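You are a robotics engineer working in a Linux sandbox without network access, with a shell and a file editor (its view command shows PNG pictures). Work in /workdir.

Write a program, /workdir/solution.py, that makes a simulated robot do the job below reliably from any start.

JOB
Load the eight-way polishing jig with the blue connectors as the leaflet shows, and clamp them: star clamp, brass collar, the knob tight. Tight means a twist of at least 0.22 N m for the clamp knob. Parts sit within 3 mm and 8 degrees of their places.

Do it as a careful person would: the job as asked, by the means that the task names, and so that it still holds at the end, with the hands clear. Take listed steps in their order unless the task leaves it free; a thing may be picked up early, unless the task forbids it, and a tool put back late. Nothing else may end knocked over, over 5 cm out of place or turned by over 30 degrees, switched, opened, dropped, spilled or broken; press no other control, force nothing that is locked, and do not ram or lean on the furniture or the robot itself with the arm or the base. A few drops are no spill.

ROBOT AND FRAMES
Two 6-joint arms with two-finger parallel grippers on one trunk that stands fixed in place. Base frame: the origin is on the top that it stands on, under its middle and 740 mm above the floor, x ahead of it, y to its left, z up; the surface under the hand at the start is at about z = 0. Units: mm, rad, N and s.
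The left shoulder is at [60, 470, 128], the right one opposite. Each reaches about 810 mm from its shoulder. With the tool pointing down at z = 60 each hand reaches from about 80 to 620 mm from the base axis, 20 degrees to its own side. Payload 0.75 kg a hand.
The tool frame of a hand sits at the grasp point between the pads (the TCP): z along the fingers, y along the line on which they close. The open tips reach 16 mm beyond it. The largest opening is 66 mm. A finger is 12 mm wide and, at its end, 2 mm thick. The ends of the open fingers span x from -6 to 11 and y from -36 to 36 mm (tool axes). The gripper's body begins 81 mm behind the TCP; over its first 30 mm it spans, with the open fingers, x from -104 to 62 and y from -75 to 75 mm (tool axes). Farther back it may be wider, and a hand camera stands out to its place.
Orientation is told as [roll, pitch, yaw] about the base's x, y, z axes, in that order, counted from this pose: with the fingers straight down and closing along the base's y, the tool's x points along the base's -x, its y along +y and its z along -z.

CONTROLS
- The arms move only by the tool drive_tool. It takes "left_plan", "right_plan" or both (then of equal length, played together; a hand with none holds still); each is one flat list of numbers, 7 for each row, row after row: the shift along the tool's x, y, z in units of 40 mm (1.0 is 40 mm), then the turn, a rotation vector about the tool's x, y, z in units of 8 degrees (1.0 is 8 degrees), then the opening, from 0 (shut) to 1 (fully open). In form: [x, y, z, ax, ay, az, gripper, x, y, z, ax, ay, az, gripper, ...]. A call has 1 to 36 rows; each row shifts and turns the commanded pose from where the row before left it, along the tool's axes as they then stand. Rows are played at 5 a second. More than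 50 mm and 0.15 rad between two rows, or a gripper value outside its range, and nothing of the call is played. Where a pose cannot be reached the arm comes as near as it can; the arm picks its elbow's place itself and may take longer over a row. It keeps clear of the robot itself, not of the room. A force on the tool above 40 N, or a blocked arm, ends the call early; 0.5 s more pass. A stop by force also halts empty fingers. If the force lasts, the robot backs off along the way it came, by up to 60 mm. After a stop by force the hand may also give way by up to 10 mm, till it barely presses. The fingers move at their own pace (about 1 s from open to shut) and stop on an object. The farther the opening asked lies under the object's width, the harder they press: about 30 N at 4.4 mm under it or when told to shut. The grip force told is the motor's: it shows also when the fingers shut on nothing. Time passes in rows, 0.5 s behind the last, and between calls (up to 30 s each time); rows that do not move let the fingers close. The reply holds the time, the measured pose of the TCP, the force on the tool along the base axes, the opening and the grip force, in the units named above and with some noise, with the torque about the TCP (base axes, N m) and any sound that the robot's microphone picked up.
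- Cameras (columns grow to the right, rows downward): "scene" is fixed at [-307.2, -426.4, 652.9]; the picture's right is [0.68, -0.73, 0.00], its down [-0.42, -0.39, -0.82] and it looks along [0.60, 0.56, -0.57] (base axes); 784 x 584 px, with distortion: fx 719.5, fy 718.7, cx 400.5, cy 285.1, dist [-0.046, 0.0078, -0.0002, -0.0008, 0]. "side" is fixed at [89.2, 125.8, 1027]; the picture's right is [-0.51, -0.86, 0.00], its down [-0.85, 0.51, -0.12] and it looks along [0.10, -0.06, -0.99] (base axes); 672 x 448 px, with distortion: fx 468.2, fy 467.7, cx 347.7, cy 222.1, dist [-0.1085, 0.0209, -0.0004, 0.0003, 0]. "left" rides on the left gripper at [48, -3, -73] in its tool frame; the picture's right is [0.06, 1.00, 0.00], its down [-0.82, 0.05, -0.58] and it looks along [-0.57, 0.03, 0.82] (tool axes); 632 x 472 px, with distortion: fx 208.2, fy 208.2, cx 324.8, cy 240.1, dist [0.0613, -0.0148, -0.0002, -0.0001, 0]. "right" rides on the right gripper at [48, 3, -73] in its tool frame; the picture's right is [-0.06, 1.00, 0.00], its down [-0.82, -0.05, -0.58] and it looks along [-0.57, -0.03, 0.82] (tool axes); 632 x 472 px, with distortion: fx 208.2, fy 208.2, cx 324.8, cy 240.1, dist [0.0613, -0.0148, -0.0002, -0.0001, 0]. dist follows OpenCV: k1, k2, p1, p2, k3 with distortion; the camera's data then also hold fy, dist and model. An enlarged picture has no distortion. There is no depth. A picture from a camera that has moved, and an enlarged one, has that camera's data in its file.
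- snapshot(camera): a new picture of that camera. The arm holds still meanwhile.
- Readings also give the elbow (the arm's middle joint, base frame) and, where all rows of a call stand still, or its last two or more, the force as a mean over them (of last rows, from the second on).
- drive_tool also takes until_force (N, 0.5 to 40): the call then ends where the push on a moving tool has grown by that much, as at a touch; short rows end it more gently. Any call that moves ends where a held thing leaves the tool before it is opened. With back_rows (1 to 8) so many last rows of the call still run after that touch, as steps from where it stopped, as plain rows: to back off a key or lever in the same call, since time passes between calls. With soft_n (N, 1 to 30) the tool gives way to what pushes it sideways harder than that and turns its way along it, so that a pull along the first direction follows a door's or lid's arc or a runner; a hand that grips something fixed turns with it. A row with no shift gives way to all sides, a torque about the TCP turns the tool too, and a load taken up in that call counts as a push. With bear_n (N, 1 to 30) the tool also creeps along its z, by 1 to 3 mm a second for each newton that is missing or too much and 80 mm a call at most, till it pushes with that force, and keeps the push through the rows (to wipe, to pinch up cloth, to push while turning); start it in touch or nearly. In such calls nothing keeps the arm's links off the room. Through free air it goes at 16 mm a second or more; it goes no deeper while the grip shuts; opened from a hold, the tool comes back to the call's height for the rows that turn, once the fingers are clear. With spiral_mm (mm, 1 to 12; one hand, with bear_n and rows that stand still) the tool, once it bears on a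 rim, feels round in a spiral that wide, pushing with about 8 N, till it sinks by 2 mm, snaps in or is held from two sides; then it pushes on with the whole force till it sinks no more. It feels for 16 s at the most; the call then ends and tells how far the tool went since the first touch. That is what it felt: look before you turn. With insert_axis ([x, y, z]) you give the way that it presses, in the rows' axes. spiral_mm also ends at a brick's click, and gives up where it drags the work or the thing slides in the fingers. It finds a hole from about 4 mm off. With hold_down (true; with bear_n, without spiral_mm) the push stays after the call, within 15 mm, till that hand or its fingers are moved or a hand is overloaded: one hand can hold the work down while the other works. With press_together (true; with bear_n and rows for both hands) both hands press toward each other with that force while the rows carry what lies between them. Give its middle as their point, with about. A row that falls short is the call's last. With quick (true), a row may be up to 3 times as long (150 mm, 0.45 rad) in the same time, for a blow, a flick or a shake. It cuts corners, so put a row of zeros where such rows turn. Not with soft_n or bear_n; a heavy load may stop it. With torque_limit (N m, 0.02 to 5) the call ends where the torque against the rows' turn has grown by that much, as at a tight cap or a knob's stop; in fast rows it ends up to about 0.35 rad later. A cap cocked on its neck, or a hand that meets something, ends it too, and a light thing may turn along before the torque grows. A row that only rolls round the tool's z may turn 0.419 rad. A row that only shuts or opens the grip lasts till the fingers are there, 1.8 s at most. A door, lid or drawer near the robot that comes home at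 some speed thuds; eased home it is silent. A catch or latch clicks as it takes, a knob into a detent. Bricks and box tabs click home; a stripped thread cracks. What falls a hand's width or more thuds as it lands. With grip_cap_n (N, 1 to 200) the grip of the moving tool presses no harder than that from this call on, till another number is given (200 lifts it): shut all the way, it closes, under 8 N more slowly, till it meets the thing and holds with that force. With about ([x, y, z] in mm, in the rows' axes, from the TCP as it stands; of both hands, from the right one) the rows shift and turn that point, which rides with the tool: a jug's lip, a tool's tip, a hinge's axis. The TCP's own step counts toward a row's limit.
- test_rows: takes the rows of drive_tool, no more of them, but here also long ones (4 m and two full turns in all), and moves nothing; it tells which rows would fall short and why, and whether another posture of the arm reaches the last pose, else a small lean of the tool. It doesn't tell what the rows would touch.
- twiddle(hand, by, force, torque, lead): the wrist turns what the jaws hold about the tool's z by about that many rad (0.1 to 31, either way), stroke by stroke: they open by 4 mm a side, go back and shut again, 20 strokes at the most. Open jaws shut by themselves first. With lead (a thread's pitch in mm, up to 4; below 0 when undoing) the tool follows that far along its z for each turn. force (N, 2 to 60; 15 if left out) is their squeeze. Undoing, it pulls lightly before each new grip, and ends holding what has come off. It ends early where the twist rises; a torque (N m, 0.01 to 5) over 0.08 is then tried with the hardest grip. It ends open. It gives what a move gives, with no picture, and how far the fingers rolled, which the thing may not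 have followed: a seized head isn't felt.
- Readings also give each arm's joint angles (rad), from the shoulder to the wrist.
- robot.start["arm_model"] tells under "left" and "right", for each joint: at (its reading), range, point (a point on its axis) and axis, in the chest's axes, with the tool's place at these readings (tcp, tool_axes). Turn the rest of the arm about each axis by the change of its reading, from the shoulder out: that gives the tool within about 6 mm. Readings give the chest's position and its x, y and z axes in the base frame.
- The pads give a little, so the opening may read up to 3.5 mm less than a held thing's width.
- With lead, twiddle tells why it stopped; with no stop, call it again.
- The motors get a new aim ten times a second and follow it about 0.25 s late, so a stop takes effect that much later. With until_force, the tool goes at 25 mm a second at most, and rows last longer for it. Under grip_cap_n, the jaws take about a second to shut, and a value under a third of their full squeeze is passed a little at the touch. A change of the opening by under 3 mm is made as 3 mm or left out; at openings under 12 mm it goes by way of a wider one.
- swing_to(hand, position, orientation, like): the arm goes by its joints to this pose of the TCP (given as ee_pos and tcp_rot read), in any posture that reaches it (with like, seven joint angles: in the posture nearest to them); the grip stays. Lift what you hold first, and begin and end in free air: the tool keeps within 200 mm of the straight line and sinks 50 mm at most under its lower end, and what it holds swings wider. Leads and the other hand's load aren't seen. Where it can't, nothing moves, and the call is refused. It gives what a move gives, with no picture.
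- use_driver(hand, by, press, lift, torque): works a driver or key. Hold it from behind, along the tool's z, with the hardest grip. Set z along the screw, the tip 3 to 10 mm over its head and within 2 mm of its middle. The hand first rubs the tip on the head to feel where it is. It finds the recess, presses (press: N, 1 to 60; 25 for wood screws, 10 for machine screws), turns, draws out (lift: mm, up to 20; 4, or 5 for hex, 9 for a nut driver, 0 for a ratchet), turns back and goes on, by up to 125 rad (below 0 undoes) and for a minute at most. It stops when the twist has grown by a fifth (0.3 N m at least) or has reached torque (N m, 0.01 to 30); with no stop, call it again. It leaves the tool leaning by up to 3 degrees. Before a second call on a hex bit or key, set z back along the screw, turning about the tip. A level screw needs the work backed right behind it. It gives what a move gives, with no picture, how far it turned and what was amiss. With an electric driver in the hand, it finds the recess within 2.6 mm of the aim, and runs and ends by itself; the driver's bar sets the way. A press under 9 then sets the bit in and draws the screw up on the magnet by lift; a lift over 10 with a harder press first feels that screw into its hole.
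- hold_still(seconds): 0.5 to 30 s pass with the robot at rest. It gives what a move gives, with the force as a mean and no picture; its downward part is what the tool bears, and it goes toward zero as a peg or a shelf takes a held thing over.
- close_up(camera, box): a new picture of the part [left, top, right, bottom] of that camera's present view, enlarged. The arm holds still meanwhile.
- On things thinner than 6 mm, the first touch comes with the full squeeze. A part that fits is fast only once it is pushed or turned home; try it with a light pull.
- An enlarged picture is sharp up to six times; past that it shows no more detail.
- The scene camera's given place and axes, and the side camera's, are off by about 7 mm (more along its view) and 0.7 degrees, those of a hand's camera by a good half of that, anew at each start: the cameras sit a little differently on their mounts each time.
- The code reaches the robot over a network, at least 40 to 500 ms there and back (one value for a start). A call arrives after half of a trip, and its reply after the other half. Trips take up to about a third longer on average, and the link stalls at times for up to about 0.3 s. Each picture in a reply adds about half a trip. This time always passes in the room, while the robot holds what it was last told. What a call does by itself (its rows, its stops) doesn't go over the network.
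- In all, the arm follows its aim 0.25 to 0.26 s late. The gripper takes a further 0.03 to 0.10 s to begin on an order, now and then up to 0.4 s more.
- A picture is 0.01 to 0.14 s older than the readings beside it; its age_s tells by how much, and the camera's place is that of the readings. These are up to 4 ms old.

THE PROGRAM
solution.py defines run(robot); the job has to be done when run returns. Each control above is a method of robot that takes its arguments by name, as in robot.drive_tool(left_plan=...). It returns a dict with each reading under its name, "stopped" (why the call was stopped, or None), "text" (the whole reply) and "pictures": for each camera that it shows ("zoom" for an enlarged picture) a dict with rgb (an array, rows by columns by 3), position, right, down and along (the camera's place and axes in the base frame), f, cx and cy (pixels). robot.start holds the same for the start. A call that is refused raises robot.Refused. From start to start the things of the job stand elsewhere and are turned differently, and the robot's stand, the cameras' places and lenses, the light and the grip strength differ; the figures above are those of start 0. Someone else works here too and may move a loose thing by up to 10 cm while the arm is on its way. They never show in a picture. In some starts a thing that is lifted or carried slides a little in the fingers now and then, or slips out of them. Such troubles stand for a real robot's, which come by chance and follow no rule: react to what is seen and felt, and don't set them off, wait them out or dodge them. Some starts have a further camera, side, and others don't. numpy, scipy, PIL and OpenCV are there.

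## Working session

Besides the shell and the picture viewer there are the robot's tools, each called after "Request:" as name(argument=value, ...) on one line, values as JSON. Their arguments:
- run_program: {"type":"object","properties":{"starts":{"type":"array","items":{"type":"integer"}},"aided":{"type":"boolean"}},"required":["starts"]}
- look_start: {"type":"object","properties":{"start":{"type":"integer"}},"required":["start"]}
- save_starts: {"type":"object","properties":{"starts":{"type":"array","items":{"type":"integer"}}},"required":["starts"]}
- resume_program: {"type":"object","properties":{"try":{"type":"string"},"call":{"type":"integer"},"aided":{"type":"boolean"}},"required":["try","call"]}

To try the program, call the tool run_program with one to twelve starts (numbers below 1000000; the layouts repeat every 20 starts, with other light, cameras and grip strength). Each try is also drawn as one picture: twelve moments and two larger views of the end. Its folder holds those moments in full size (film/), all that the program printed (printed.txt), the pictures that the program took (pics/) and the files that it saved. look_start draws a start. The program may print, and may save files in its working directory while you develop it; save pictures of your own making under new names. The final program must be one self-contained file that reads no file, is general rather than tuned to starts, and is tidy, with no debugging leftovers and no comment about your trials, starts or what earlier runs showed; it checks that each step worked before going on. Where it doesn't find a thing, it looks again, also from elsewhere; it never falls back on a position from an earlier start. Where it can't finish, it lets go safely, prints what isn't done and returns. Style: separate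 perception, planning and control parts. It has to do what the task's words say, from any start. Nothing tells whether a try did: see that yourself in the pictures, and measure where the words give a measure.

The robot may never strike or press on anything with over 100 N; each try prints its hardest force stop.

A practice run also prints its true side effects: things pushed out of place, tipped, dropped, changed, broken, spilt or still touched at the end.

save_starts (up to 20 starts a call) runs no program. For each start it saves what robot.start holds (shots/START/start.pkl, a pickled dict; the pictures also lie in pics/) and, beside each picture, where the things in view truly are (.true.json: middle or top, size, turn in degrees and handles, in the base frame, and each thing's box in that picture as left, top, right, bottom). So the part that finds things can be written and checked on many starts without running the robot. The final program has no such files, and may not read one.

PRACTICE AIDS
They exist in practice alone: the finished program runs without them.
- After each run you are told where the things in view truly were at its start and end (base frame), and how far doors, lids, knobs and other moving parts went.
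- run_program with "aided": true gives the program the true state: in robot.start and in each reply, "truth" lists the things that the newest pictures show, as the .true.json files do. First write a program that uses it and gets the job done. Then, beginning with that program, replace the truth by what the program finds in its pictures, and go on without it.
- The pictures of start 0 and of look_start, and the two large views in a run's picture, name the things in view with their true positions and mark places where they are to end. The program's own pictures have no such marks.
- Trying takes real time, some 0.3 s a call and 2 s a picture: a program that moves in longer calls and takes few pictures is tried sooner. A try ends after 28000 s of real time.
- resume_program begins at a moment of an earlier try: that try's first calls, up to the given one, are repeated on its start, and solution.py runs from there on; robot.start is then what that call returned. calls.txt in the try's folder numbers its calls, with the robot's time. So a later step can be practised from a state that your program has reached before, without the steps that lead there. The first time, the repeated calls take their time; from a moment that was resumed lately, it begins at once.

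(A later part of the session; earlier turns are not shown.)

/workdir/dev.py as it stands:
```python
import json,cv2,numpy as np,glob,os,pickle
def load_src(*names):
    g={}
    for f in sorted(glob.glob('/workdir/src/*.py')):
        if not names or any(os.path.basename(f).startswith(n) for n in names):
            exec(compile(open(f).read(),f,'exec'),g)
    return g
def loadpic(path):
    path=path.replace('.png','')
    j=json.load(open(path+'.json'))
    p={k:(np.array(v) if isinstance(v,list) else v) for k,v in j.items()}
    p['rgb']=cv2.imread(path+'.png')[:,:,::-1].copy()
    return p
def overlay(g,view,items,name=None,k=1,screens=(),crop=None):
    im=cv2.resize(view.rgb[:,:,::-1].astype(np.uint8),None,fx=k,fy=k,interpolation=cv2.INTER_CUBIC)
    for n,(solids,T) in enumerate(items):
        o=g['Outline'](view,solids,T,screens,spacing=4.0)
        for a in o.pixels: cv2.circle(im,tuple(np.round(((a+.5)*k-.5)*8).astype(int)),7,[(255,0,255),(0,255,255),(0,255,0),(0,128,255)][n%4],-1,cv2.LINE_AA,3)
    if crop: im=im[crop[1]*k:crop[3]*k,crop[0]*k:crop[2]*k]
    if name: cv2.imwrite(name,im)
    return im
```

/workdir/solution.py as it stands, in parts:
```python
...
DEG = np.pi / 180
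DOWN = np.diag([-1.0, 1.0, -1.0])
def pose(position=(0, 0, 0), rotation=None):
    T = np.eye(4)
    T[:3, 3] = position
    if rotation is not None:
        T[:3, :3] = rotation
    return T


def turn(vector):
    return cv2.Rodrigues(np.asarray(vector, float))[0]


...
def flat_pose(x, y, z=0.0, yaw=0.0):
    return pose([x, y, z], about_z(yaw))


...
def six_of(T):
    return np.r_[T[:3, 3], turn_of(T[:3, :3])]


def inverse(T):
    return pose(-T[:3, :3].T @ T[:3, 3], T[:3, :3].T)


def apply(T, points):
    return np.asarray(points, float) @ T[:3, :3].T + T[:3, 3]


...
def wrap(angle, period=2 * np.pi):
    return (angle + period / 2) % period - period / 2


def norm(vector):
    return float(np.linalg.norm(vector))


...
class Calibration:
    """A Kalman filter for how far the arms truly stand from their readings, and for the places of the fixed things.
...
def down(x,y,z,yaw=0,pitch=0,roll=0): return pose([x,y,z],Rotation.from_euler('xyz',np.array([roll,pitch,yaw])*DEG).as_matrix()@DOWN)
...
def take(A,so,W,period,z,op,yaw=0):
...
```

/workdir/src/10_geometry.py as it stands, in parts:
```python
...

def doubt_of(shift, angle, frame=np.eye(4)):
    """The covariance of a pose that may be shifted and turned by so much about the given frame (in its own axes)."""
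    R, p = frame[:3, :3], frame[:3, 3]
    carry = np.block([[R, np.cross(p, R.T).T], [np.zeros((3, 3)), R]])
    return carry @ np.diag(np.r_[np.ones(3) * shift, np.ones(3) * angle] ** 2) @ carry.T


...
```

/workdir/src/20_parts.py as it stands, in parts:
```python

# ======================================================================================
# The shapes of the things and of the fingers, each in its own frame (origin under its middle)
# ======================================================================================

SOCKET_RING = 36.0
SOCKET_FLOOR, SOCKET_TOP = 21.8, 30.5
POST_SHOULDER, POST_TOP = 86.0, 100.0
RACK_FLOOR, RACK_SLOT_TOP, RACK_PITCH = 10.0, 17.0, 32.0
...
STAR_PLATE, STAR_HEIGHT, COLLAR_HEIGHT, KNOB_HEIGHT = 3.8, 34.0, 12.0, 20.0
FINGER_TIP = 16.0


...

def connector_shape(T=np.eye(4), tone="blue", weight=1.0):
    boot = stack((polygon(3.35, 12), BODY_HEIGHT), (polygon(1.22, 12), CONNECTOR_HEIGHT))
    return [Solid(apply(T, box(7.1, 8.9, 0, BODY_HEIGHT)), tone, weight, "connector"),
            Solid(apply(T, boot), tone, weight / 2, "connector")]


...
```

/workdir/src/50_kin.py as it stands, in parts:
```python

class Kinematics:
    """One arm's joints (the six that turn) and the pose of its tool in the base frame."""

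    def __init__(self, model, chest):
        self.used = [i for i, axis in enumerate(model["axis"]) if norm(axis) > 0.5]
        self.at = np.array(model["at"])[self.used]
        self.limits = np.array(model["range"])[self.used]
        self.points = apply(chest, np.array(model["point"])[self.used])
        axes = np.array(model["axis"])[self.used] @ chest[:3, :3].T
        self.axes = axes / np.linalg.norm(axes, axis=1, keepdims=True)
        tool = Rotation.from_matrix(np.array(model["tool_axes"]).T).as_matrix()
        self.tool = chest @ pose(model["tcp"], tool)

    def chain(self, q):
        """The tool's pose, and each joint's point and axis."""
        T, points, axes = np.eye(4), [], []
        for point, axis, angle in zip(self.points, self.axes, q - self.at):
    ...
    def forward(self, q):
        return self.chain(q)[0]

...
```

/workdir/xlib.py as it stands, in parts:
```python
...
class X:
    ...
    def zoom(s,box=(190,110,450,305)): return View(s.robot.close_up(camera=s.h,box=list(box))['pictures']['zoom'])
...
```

View /tmp/m.png

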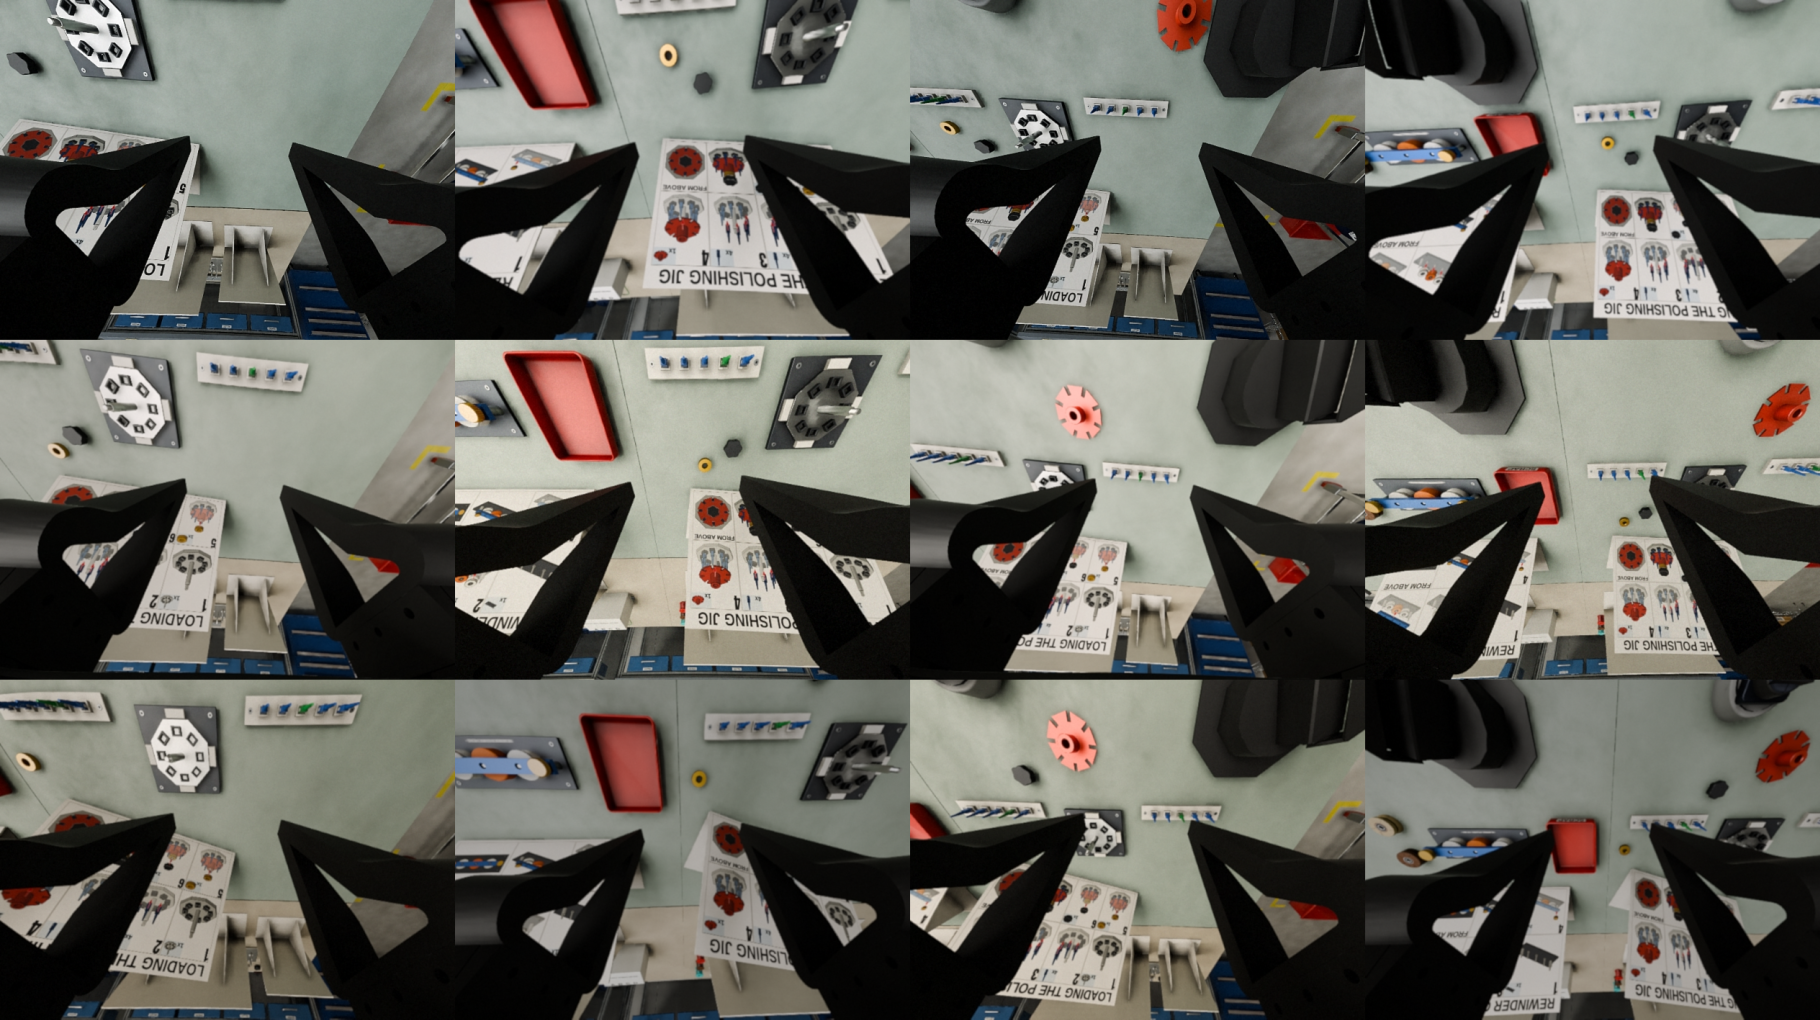

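```bash
cd /workdir && ls runs/012_start0/pics | grep zoom.png | tail -3; ls runs/00[1-4]*/pics | grep zoom.png | head -30; ls pics; python3 - <<'E'
import cv2,glob
f=sorted(glob.glob('runs/012_start0/pics/*zoom.png'))[-1]
a=cv2.imread(f);print(a.shape)
b=cv2.imread('runs/015_start0/pics/407_zoom.png')
import numpy as np
h=a.shape[0];im=np.hstack([a,cv2.resize(b,(a.shape[1],h))]);im=(255*(im/255.)**.6).astype('uint8');cv2.imwrite('/tmp/m.png',im)
E
```

```text
316_zoom.png
332_zoom.png
338_zoom.png
001_zoom.png
002_zoom.png
003_zoom.png
004_zoom.png
005_zoom.png
006_zoom.png
007_zoom.png
008_zoom.png
009_zoom.png
027_zoom.png
030_zoom.png
031_zoom.png
001_zoom.png
007_zoom.png
010_zoom.png
014_zoom.png
015_zoom.png
022_zoom.png
023_zoom.png
029_zoom.png
035_zoom.png
041_zoom.png
045_zoom.png
049_zoom.png
a.png
leaflet.png
m1.png
m2.png
o0.png
o1.png
o10.png
o11.png
o115.png
o12.png
o13.png
o137.png
o14.png
o2.png
o3.png
o4.png
o5.png
o6.png
o7.png
o8.png
o9.png
scenes0.png
scenes1.png
(585, 784, 3)
```

View /tmp/m.png

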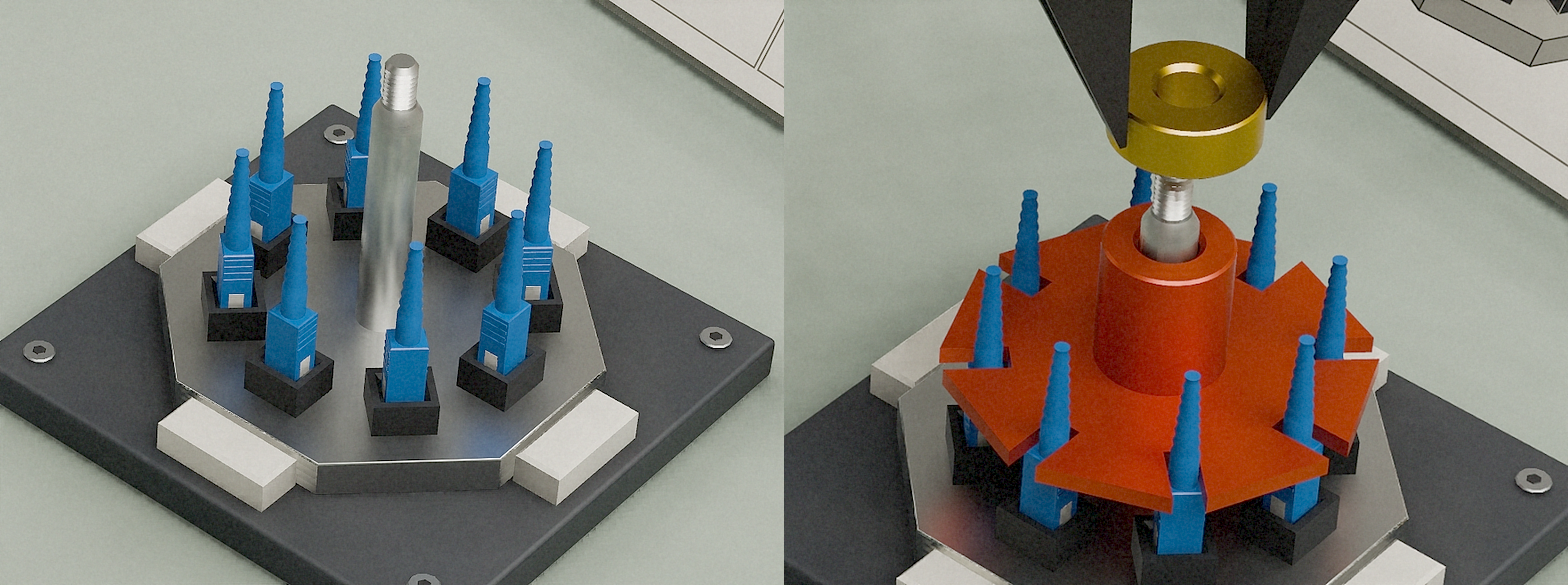

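```bash
cd /workdir && python3 - <<'E'
import pickle,numpy as np
am=pickle.load(open('shots/0/start.pkl','rb'))
print(am.keys());print(am['arm_model']['left']['range'])
for s in range(20):
    a=pickle.load(open(f'shots/{s}/start.pkl','rb'));print(s,a['left_ee_pos'],a['right_ee_pos'],a['chest position'])
E
df -h /workdir | tail -1; du -sh runs
```

```text
dict_keys(['stopped', 'text', 't', 'left_ee_pos', 'left_tcp_rot', 'left_force', 'left_wrist_torque', 'left_gripper_width', 'left_grip_force', 'left_joint angles', 'left_elbow', 'right_ee_pos', 'right_tcp_rot', 'right_force', 'right_wrist_torque', 'right_gripper_width', 'right_grip_force', 'right_joint angles', 'right_elbow', 'chest position', 'chest axes', 'pictures', 'arm_model'])
[[-3.05433, 3.05433], [-1.81514, 1.22173], [0.0, 0.0], [0.03491, 3.10669], [-3.05433, 3.05433], [-1.8326, 2.19911], [-3.05433, 3.05433]]
0 [356.4, 217.0, 225.1] [329.3, -125.9, 224.3] [-0.1, -0.0, 127.9]
1 [343.0, 238.5, 264.4] [347.8, -61.9, 223.2] [0.1, 0.0, 128.0]
2 [290.3, 203.0, 315.6] [351.2, -37.1, 223.6] [0.1, 0.1, 127.9]
3 [369.9, 366.7, 290.1] [288.0, -20.1, 223.5] [-0.0, 0.0, 128.0]
4 [311.7, 279.1, 327.8] [395.7, -470.6, 203.5] [0.0, 0.0, 128.1]
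5 [357.1, 447.2, 257.9] [395.5, -470.3, 203.5] [-0.1, -0.1, 128.0]
6 [324.9, 385.4, 326.0] [395.3, -469.9, 203.4] [-0.1, 0.0, 128.0]
7 [319.0, 270.7, 286.1] [345.9, -68.9, 223.9] [0.0, -0.1, 128.2]
8 [354.7, 344.9, 277.0] [288.6, -8.0, 223.1] [0.1, -0.1, 128.2]
9 [293.8, 353.1, 287.2] [395.2, -469.2, 203.5] [0.2, 0.0, 128.0]
10 [315.7, 157.0, 225.0] [321.9, -145.0, 224.9] [-0.2, 0.1, 128.1]
11 [446.8, 391.7, 224.9] [285.4, -42.4, 269.9] [0.2, -0.2, 128.0]
12 [313.4, 162.1, 225.3] [330.3, -125.0, 269.1] [0.1, -0.0, 128.0]
13 [340.1, 242.9, 248.0] [346.9, -65.4, 223.2] [0.1, 0.0, 128.1]
14 [348.1, 330.1, 263.0] [288.5, -19.2, 223.8] [-0.0, 0.1, 128.1]
15 [295.4, 296.7, 331.2] [350.9, -41.6, 222.9] [-0.0, -0.0, 127.9]
16 [288.1, 205.2, 298.4] [348.4, -55.2, 223.5] [-0.0, 0.2, 127.9]
17 [279.7, 216.8, 295.8] [283.9, -51.9, 257.9] [0.0, -0.2, 128.1]
18 [276.4, 221.3, 314.9] [338.2, -100.2, 223.9] [0.0, -0.1, 128.1]
19 [353.3, 222.2, 224.9] [279.7, -69.4, 253.3] [0.2, 0.1, 128.0]
/dev/vda        252G  2.1G   80G   3% /
548M	runs
```

```bash
cd /workdir && cat > src/60_arm.py <<'E'


# ======================================================================================
# Control: one arm
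# ======================================================================================

class Setback(Exception):
    """A step did not work out; it may be tried anew."""


class Arm:
    """Moves one arm. Poses are true ones; `aim` holds the joint angles that the motors were last told to take.

    The joints stick, so an exact pose is always approached from the same side, with the slack taken up."""

    RUN_UP = np.array([0.008, -0.04, -0.03, 0.012, 0.03, 0.012])
    SLACK = np.array([0.0, -0.026, -0.012, 0.0, 0.009, 0.0])

    def __init__(self, robot, hand, calibration):
        self.robot, self.hand, self.calibration = robot, hand, calibration
        self.kinematics = calibration.arms[hand]
        self.reply = robot.start
        self.aim, self.opening = self.joints, self.width
        self.lag = np.zeros(6)

    def reading(self, name):
        return np.array(self.reply[f"{self.hand}_{name}"], float)

    @property
    def joints(self):
        return self.reading("joint angles")[self.kinematics.used]

    @property
    def width(self):
        return float(self.reading("gripper_width"))

    @property
    def tool(self):
        return self.calibration.tool(self.hand, self.joints)

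    @property
    def told_tool(self):
        return pose(self.reading("ee_pos"), Rotation.from_euler("xyz", self.reading("tcp_rot")).as_matrix() @ DOWN)

    def drive(self, rows, **options):
        """Plays rows of (shift, turn); True if they were played to their end."""
        scale = np.repeat([40, 8 * DEG], 3)
        plan = [float(x) for row in rows for x in (*(row / scale), np.clip(self.opening / FULL_OPENING, 0, 1))]
        self.reply = self.robot.drive_tool(**{f"{self.hand}_plan": plan}, **options)
        if self.reply["stopped"]:
            self.aim = self.joints
        return not self.reply["stopped"]

    def follow(self, path):
        for first in range(0, len(path), 36):
            poses = [self.kinematics.forward(q) for q in [self.aim] + path[first:first + 36]]
            self.aim = path[first:first + 36][-1].copy()
            if not self.drive([six_of(inverse(a) @ b) for a, b in zip(poses, poses[1:])]):
                raise Setback(f"the {self.hand} arm was {self.reply['stopped']}")

    def solve(self, target, near):
        joints = self.calibration.joints(self.hand, target, near)
        if joints is None:
            raise Setback(f"the {self.hand} arm does not reach {target[:3, 3].round()}")
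        return joints

    def aim_for(self, target):
        """The aim that takes the tool from where it is to a pose nearby."""
        return self.aim + self.solve(target, self.joints) - self.joints

    def run_up(self, aim):
        return [aim + self.RUN_UP * share for share in (1, 1, 0.6, 0.3, 0.1, 0, 0)]

    def travel(self, *waypoints, exact=False):
        """Goes through free air along straight lines."""
        path = [self.aim]
        for target in waypoints:
            target = self.kinematics.within_reach(target)
            goal = self.solve(target, self.kinematics.posture(target))
            if exact and target is waypoints[-1]:
                path += self.kinematics.line(path[-1], goal + self.lag + self.RUN_UP, 35)[:-1]
                path += self.run_up(goal + self.lag)
            else:
                path += self.kinematics.line(path[-1], goal, 35)
        self.follow(path[1:] + path[-1:] * (0 if exact else 2))

    def settle(self, target):
        """Goes to a pose nearby as exactly as it can, rising a little on the way."""
        self.follow(self.run_up(self.aim_for(target)))
        self.lag = np.clip(self.aim - self.joints, -0.03, 0.03)

    def lower(self, target, step=4):
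        """After an exact move: goes straight on down."""
        aim = self.aim_for(target)
        self.follow(self.kinematics.line(self.aim, aim, step) + [aim] * 2)

    def lift(self, height, direction=(0, 0, 1)):
        start = self.aim + self.SLACK
        aim = self.aim_for(self.kinematics.within_reach(pose(np.multiply(direction, height)) @ self.tool)) + self.SLACK
        self.follow([start] + self.kinematics.line(start, aim, 6) + [aim] * 2)

    def relax(self):
        """Tells the motors to stay where they are."""
        self.reply = self.robot.swing_to(hand=self.hand, position=self.reading("ee_pos").tolist(),
                                         orientation=self.reading("tcp_rot").tolist(),
                                         like=self.reading("joint angles").tolist())
        self.aim = self.joints

    def grip(self, opening):
        self.opening = opening
        self.follow([self.aim] * 3)

    def press(self, rows, **options):
        """Creeps straight down, for so many rows, as long as nothing bears the tool."""
        self.drive([np.zeros(6)] * rows, bear_n=4, insert_axis=(-self.tool[2, :3]).tolist(), **options)

    def roll(self, angle, step, rest=0, **options):
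        """Turns the last joint alone; True if nothing stopped it."""
        count = int(np.ceil(abs(angle) / step))
        self.aim = self.aim + np.r_[np.zeros(5), angle]
        return self.drive([np.r_[np.zeros(5), angle / count]] * count + [np.zeros(6)] * rest, **options)

    @property
    def twist(self):
        """The torque with which the wrist turns what it holds clockwise, its own friction included."""
        return float(-self.tool[:3, 2] @ self.reading("wrist_torque"))
E
python3 - <<'E'
s=open('/workdir/src/50_kin.py').read()
s=s.replace('''class Kinematics:
    """One arm's joints (the six that turn) and the pose of its tool in the base frame."""
''','''# ======================================================================================
# Planning: the arms' geometry
# ======================================================================================

class Kinematics:
    """One arm's joints (the six that turn) and the pose of its tool in the base frame."""
''')
s=s.replace('''        self.tool = chest @ pose(model["tcp"], tool)
''','''        self.tool = chest @ pose(model["tcp"], tool)
        self.shoulder = self.points[1]
        self.wrist = apply(inverse(self.tool), self.points[4])
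        self.length = norm(self.points[2] - self.points[1]) + norm(self.points[4] - self.points[2])
''')
s+='''
    def stretch(self, target):
        """How far the arm is stretched with its tool at this pose; 1 is all the way."""
        return norm(apply(target, self.wrist) - self.shoulder) / self.length

    def within_reach(self, target, stretch=0.97):
        """The pose, drawn toward the shoulder on its level as far as is needed to reach it."""
        span = apply(target, self.wrist) - self.shoulder
        share = np.sqrt(max((stretch * self.length) ** 2 - span[2] ** 2, 0)) / norm(span[:2])
        return target if share >= 1 else pose([*(span[:2] * (share - 1)), 0]) @ target

    def posture(self, target):
        """The joint angles for a pose with the elbow up and the wrist not flipped; None if it is out of reach."""
        if self.stretch(target) > 0.995:
            return None
        span = apply(target, self.wrist) - self.shoulder
        heading = np.arctan2(span[1], span[0])
        q = self.solve(pose(apply(target, self.wrist) - DOWN @ self.wrist, DOWN), [heading, 0.2, 1.3, 0, 1.6, heading])
        if q is not None:
            q[5] += wrap(np.arctan2(target[1, 1], target[0, 1]) - np.pi / 2) * -1
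            q = self.solve(target, q)
        if q is not None:
            q[5] = wrap(q[5])
        return q

    def line(self, start, end, step):
        """Joint angles, a row apart, that take the tool along a straight line."""
        a, b = self.forward(start)[:3, 3], self.forward(end)[:3, 3]
        change = end - start
        angle = np.abs(change[[0, 3, 5]]).sum() + abs(change[[1, 2, 4]].sum())
        count = int(np.ceil(max(norm(b - a) / step, angle / 0.13, 1)))
        path = []
        for share in np.arange(1, count + 1) / count:
            q = start + change * share
            straight = self.solve(pose(a + (b - a) * share, self.forward(q)[:3, :3]), q)
            path.append(q if straight is None else straight)
        return path
'''
open('/workdir/src/50_kin.py','w').write(s)
s=open('/workdir/src/20_parts.py').read()
s=s.replace("FINGER_TIP = 16.0\n","FINGER_TIP, FINGER_MIDDLE, FULL_OPENING = 16.0, 3.5, 66.0\n")
s=s.replace('''def connector_shape(''','''def grip_pose(height, facing=0.0, lean=0.0, middle=FINGER_MIDDLE):
    """The tool's pose with its fingertips so high over a point. Its camera lies in the direction `facing`,
    and it leans that way by `lean`."""
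    return (flat_pose(0, 0, height, facing) @ pose(rotation=turn([0, lean, 0]) @ np.diag([1.0, -1.0, -1.0]))
            @ pose([-middle, 0, -FINGER_TIP]))


def connector_shape(''')
open('/workdir/src/20_parts.py','w').write(s)
E
cat > devlog.py <<'E'


import pickle, traceback, time
np.set_printoptions(linewidth=200, suppress=True, precision=2)
class Logged:
    def __init__(s, robot):
        s._r = robot; s.start = robot.start; s.Refused = robot.Refused; s.log = []; s.t = 0
    def __getattr__(s, name):
        def call(**kw):
            r = getattr(s._r, name)(**kw); s.t = r.get('t', s.t)
            s.log.append((name, kw, {k: ({c: {a: b for a, b in p.items() if a != 'rgb'} for c, p in v.items()} if k == 'pictures' else v) for k, v in r.items()}))
            return r
        return call
_run = run
def run(robot):
    global ROBOT
    ROBOT = L = Logged(robot)
    try: _run(L)
    except Exception: traceback.print_exc(file=__import__('sys').stdout)
    pickle.dump(({k: v for k, v in robot.start.items() if k != 'pictures'}, L.log), open('log.pkl', 'wb'))
E
cat > y1.py <<'E'
def run(robot):
    chest=pose(robot.start['chest position'])
    C=Calibration({h:Kinematics(robot.start['arm_model'][h],chest) for h in('left','right')})
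    for h,sg in(('right',-1),('left',1)):
        A=Arm(robot,h,C);A.opening=66
        for x,lean in((320,22),(300,0),(130,0)):
            A.travel(flat_pose(x,240*sg+20)@grip_pose(285,np.pi,lean*DEG))
            robot.snapshot(camera=h);robot.close_up(camera=h,box=[195,130,455,325])
        A.travel(flat_pose(260,480*sg)@grip_pose(205,np.pi))
E
cat src/*.py y1.py devlog.py > solution.py
python3 - <<'E'
import pickle,numpy as np,time
from dev import *
g=load_src();globals().update(g)
a=pickle.load(open('shots/0/start.pkl','rb'))
np.set_printoptions(precision=3,suppress=True,linewidth=200)
for h in('left','right'):
    k=Kinematics(a['arm_model'][h],pose([0,0,128]));print(k.wrist,k.length,k.shoulder,k.at)
    for p in((44,319),(305,50),(113,16),(342,455),(43,-207),(119,-346)):
        for f,l in((180,0),(0,0),(90,24),(-90,45)):
            T=flat_pose(*p)@grip_pose(20,f*DEG,l*DEG);t=time.time();q=k.posture(T)
            if k.stretch(T)<1: print(h,p,f,l,round(k.stretch(T),2),q,round(time.time()-t,3))
E
```

```text
[  -0.096    0.001 -199.723] 605.9055149415394 [ 60. 470. 128.] [0.706 0.112 1.441 0.001 1.604 0.703]
left (44, 319) 180 0 0.31 [-4.63  -0.472  2.714  0.001  0.9    1.652] 0.009
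left (44, 319) 0 0 0.31 [-4.583 -0.468  2.711 -0.001  0.899 -1.442] 0.008
left (44, 319) 90 24 0.19 [-4.477 -0.88   2.961 -0.156  0.659  0.339] 0.012
left (44, 319) -90 45 0.5 [-1.518 -2.638  2.283  3.051  3.571  3.096] 0.013
left (305, 50) 180 0 0.82 [1.036 0.563 1.397 0.001 1.181 1.035] 0.005
left (305, 50) 0 0 0.82 [ 1.049  0.552  1.417 -0.001  1.172 -2.093] 0.006
left (305, 50) 90 24 0.7 [ 0.94   0.377  1.781  0.392  0.677 -0.902] 0.01
left (113, 16) 180 0 0.78 [1.447 0.469 1.562 0.001 1.111 1.446] 0.008
left (113, 16) 0 0 0.77 [ 1.462  0.466  1.565 -0.001  1.11  -1.68 ] 0.009
left (113, 16) 90 24 0.63 [ 1.428  0.265  1.964  0.12   0.502 -0.237] 0.012
left (342, 455) 180 0 0.5 [ 0.052 -0.011  2.28  -0.     0.873  0.052] 0.003
left (342, 455) 0 0 0.49 [ 0.054 -0.032  2.305 -0.     0.867 -3.088] 0.003
left (342, 455) 90 24 0.5 [-0.242  0.045  2.285  0.495  0.978 -2.128] 0.007
left (342, 455) -90 45 0.54 [ 0.53   0.252  2.185 -0.696  1.258  2.513] 0.007
left (43, -207) 90 24 0.99 [-1.542 -1.472 -0.093 -0.013  5.125 -3.111] 0.013
[  -0.077   -0.002 -199.826] 605.9174264167202 [  60. -470.  128.] [ 0.908  0.284  1.205 -0.001  1.67   0.902]
right (305, 50) 180 0 0.97 [1.125 0.938 0.705 0.001 1.499 1.124] 0.002
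right (305, 50) 0 0 0.96 [ 1.136  0.918  0.744 -0.001  1.48  -2.006] 0.003
right (305, 50) -90 45 0.74 [ 0.986  0.535  1.682  1.076  0.459 -1.468] 0.005
right (113, 16) 180 0 0.83 [1.455 0.567 1.39  0.001 1.184 1.454] 0.002
right (113, 16) 0 0 0.83 [ 1.469  0.565  1.395 -0.001  1.182 -1.673] 0.002
right (113, 16) 90 24 0.96 [ 1.478  0.928  0.782 -0.039  1.848  3.045] 0.004
right (113, 16) -90 45 0.57 [ 1.415  0.283  2.133  2.012  0.122 -2.127] 0.006
right (43, -207) 180 0 0.47 [ 1.622 -0.077  2.36   0.001  0.859  1.62 ] 0.003
right (43, -207) 0 0 0.47 [ 1.649 -0.076  2.358 -0.001  0.859 -1.493] 0.003
right (43, -207) 90 24 0.59 [ 1.62   0.198  2.067  0.021  1.294 -3.104] 0.004
right (43, -207) -90 45 0.2 [ 1.72  -0.336  2.927 -2.706  0.251  2.823] 0.008
right (119, -346) 180 0 0.29 [ 1.104 -0.53   2.749  0.001  0.923  1.102] 0.003
right (119, -346) 0 0 0.29 [ 1.15  -0.544  2.757 -0.001  0.928 -1.992] 0.003
right (119, -346) 90 24 0.39 [ 1.295 -0.171  2.542 -0.12   1.177  2.934] 0.004
right (119, -346) -90 45 0.13 [-0.416 -0.622  3.074  0.767  1.198 -2.467] 0.005
```

```bash
cd /workdir && python3 - <<'E'
s=open('/workdir/src/50_kin.py').read()
a=s.index('    def posture(');b=s.index('    def line(')
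s=s[:a]+'''    def posture(self, target):
        """The joint angles for a pose, with the elbow up and the wrist not flipped; None if it is out of reach."""
        if self.stretch(target) > 0.995:
            return None
        span = apply(target, self.wrist) - self.shoulder
        upper, fore = self.points[2] - self.shoulder, self.points[4] - self.points[2]
        bend = np.arccos((span @ span - upper @ upper - fore @ fore) / (2 * norm(upper) * norm(fore)))
        q = self.at.copy()
        q[0] += angle_about(self.axes[0], upper + fore, span)
        q[2] += bend - angle_about(self.axes[2], upper, fore)
        _, points, axes = self.chain(q)
        q[1] += angle_about(axes[1], points[4] - self.shoulder, span)
        _, points, axes = self.chain(q)
        q[3] += angle_about(axes[3], axes[4], np.cross(points[4] - points[2], target[:3, 2]))
        for joint, column in ((4, 2), (5, 0)):
            T, _, axes = self.chain(q)
            q[joint] += angle_about(axes[joint], T[:3, column], target[:3, column])
        return wrap(q)

    def room(self, q):
        """How far the joints are from their stops and the wrist from being straight or flipped."""
        return min((q - self.limits[:, 0]).min(), (self.limits[:, 1] - q).min(), q[4] - 0.2, 1.6 - abs(q[3]))

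'''+s[b:]
s=s.replace('''        self.length =''','''        self.clockwise = np.sign(self.axes[5] @ self.tool[:3, 2])
        self.length =''')
open('/workdir/src/50_kin.py','w').write(s)
s=open('/workdir/src/10_geometry.py').read()
s=s.replace('''def doubt_of(''','''def angle_about(axis, a, b):
    """The turn about the axis that takes the direction a toward b."""
    return np.arctan2(axis @ np.cross(a, b), a @ b - (a @ axis) * (b @ axis))


def doubt_of(''')
open('/workdir/src/10_geometry.py','w').write(s)
s=open('/workdir/src/60_arm.py').read()
s=s.replace("self.aim + np.r_[np.zeros(5), angle]","self.aim + np.r_[np.zeros(5), angle * self.kinematics.clockwise]").replace("Turns the last joint alone;","Turns the last joint alone, clockwise;")
open('/workdir/src/60_arm.py','w').write(s)
E
cat src/*.py y1.py devlog.py > solution.py
python3 - <<'E'
import pickle,numpy as np,time
from dev import *
g=load_src();globals().update(g)
a=pickle.load(open('shots/0/start.pkl','rb'))
np.set_printoptions(precision=3,suppress=True,linewidth=200)
for h in('left','right'):
    k=Kinematics(a['arm_model'][h],pose([0,0,128]));print(k.clockwise)
    for p in((44,319),(330,125),(119,-346)):
        for f,l in((180,0),(-45,0),(-45,12),(-45,24),(90,24),(-90,45)):
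            T=flat_pose(*p)@grip_pose(20,f*DEG,l*DEG);t=time.time();q=k.posture(T)
            if q is not None: print(h,p,f,l,round(k.stretch(T),2),q,round(k.room(q),2),norm(six_of(inverse(T)@k.forward(q))).__round__(2))
E
```

```text
-1.0
left (44, 319) 180 0 0.31 [ 1.653 -0.472  2.714 -0.     0.9    1.652] 0.39 0.22
left (44, 319) -45 0 0.3 [ 1.695 -0.481  2.719 -0.     0.903 -2.233] 0.39 0.31
left (44, 319) -45 12 0.34 [ 1.497 -0.34   2.635  0.161  1.012 -2.527] 0.47 0.33
left (44, 319) -45 24 0.39 [ 1.366 -0.175  2.546  0.248  1.139 -2.708] 0.35 0.33
left (44, 319) 90 24 0.19 [ 1.807 -0.88   2.961 -0.156  0.659  0.339] 0.15 0.03
left (44, 319) -90 45 0.5 [ 1.624  0.193  2.282  0.038  1.451 -3.109] -0.06 0.33
left (330, 125) 180 0 0.75 [ 0.9    0.418  1.647 -0.     1.077  0.899] 0.8 0.12
left (330, 125) -45 0 0.74 [ 0.908  0.401  1.675 -0.     1.066 -3.02 ] 0.03 0.34
left (330, 125) -45 12 0.81 [ 0.896  0.541  1.452  0.024  1.358 -3.039] 0.02 0.34
left (330, 125) -45 24 0.87 [ 0.887  0.702  1.209  0.041  1.648 -3.046] 0.01 0.34
left (330, 125) 90 24 0.64 [ 0.767  0.27   1.956  0.487  0.676 -1.151] 0.48 0.24
left (330, 125) -90 45 0.93 [ 1.071  0.929  0.927 -0.378  1.978  2.617] 0.22 0.33
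1.0
right (330, 125) -90 45 0.86 [ 1.025  0.76   1.257  0.772  0.554 -1.097] 0.35 0.11
right (119, -346) 180 0 0.29 [ 1.104 -0.53   2.749  0.     0.923  1.103] 0.36 0.16
right (119, -346) -45 0 0.29 [ 1.151 -0.531  2.75   0.     0.923 -1.206] 0.36 0.16
right (119, -346) -45 12 0.27 [ 0.821 -0.56   2.783  0.263  0.929 -1.695] 0.32 0.19
right (119, -346) -45 24 0.27 [ 0.496 -0.481  2.794  0.479  1.01  -2.156] 0.31 0.22
right (119, -346) 90 24 0.39 [ 1.295 -0.171  2.542 -0.12   1.179  2.934] 0.12 0.26
right (119, -346) -90 45 0.13 [-0.416 -0.622  3.074  0.767  1.199 -2.468] 0.03 0.23
```

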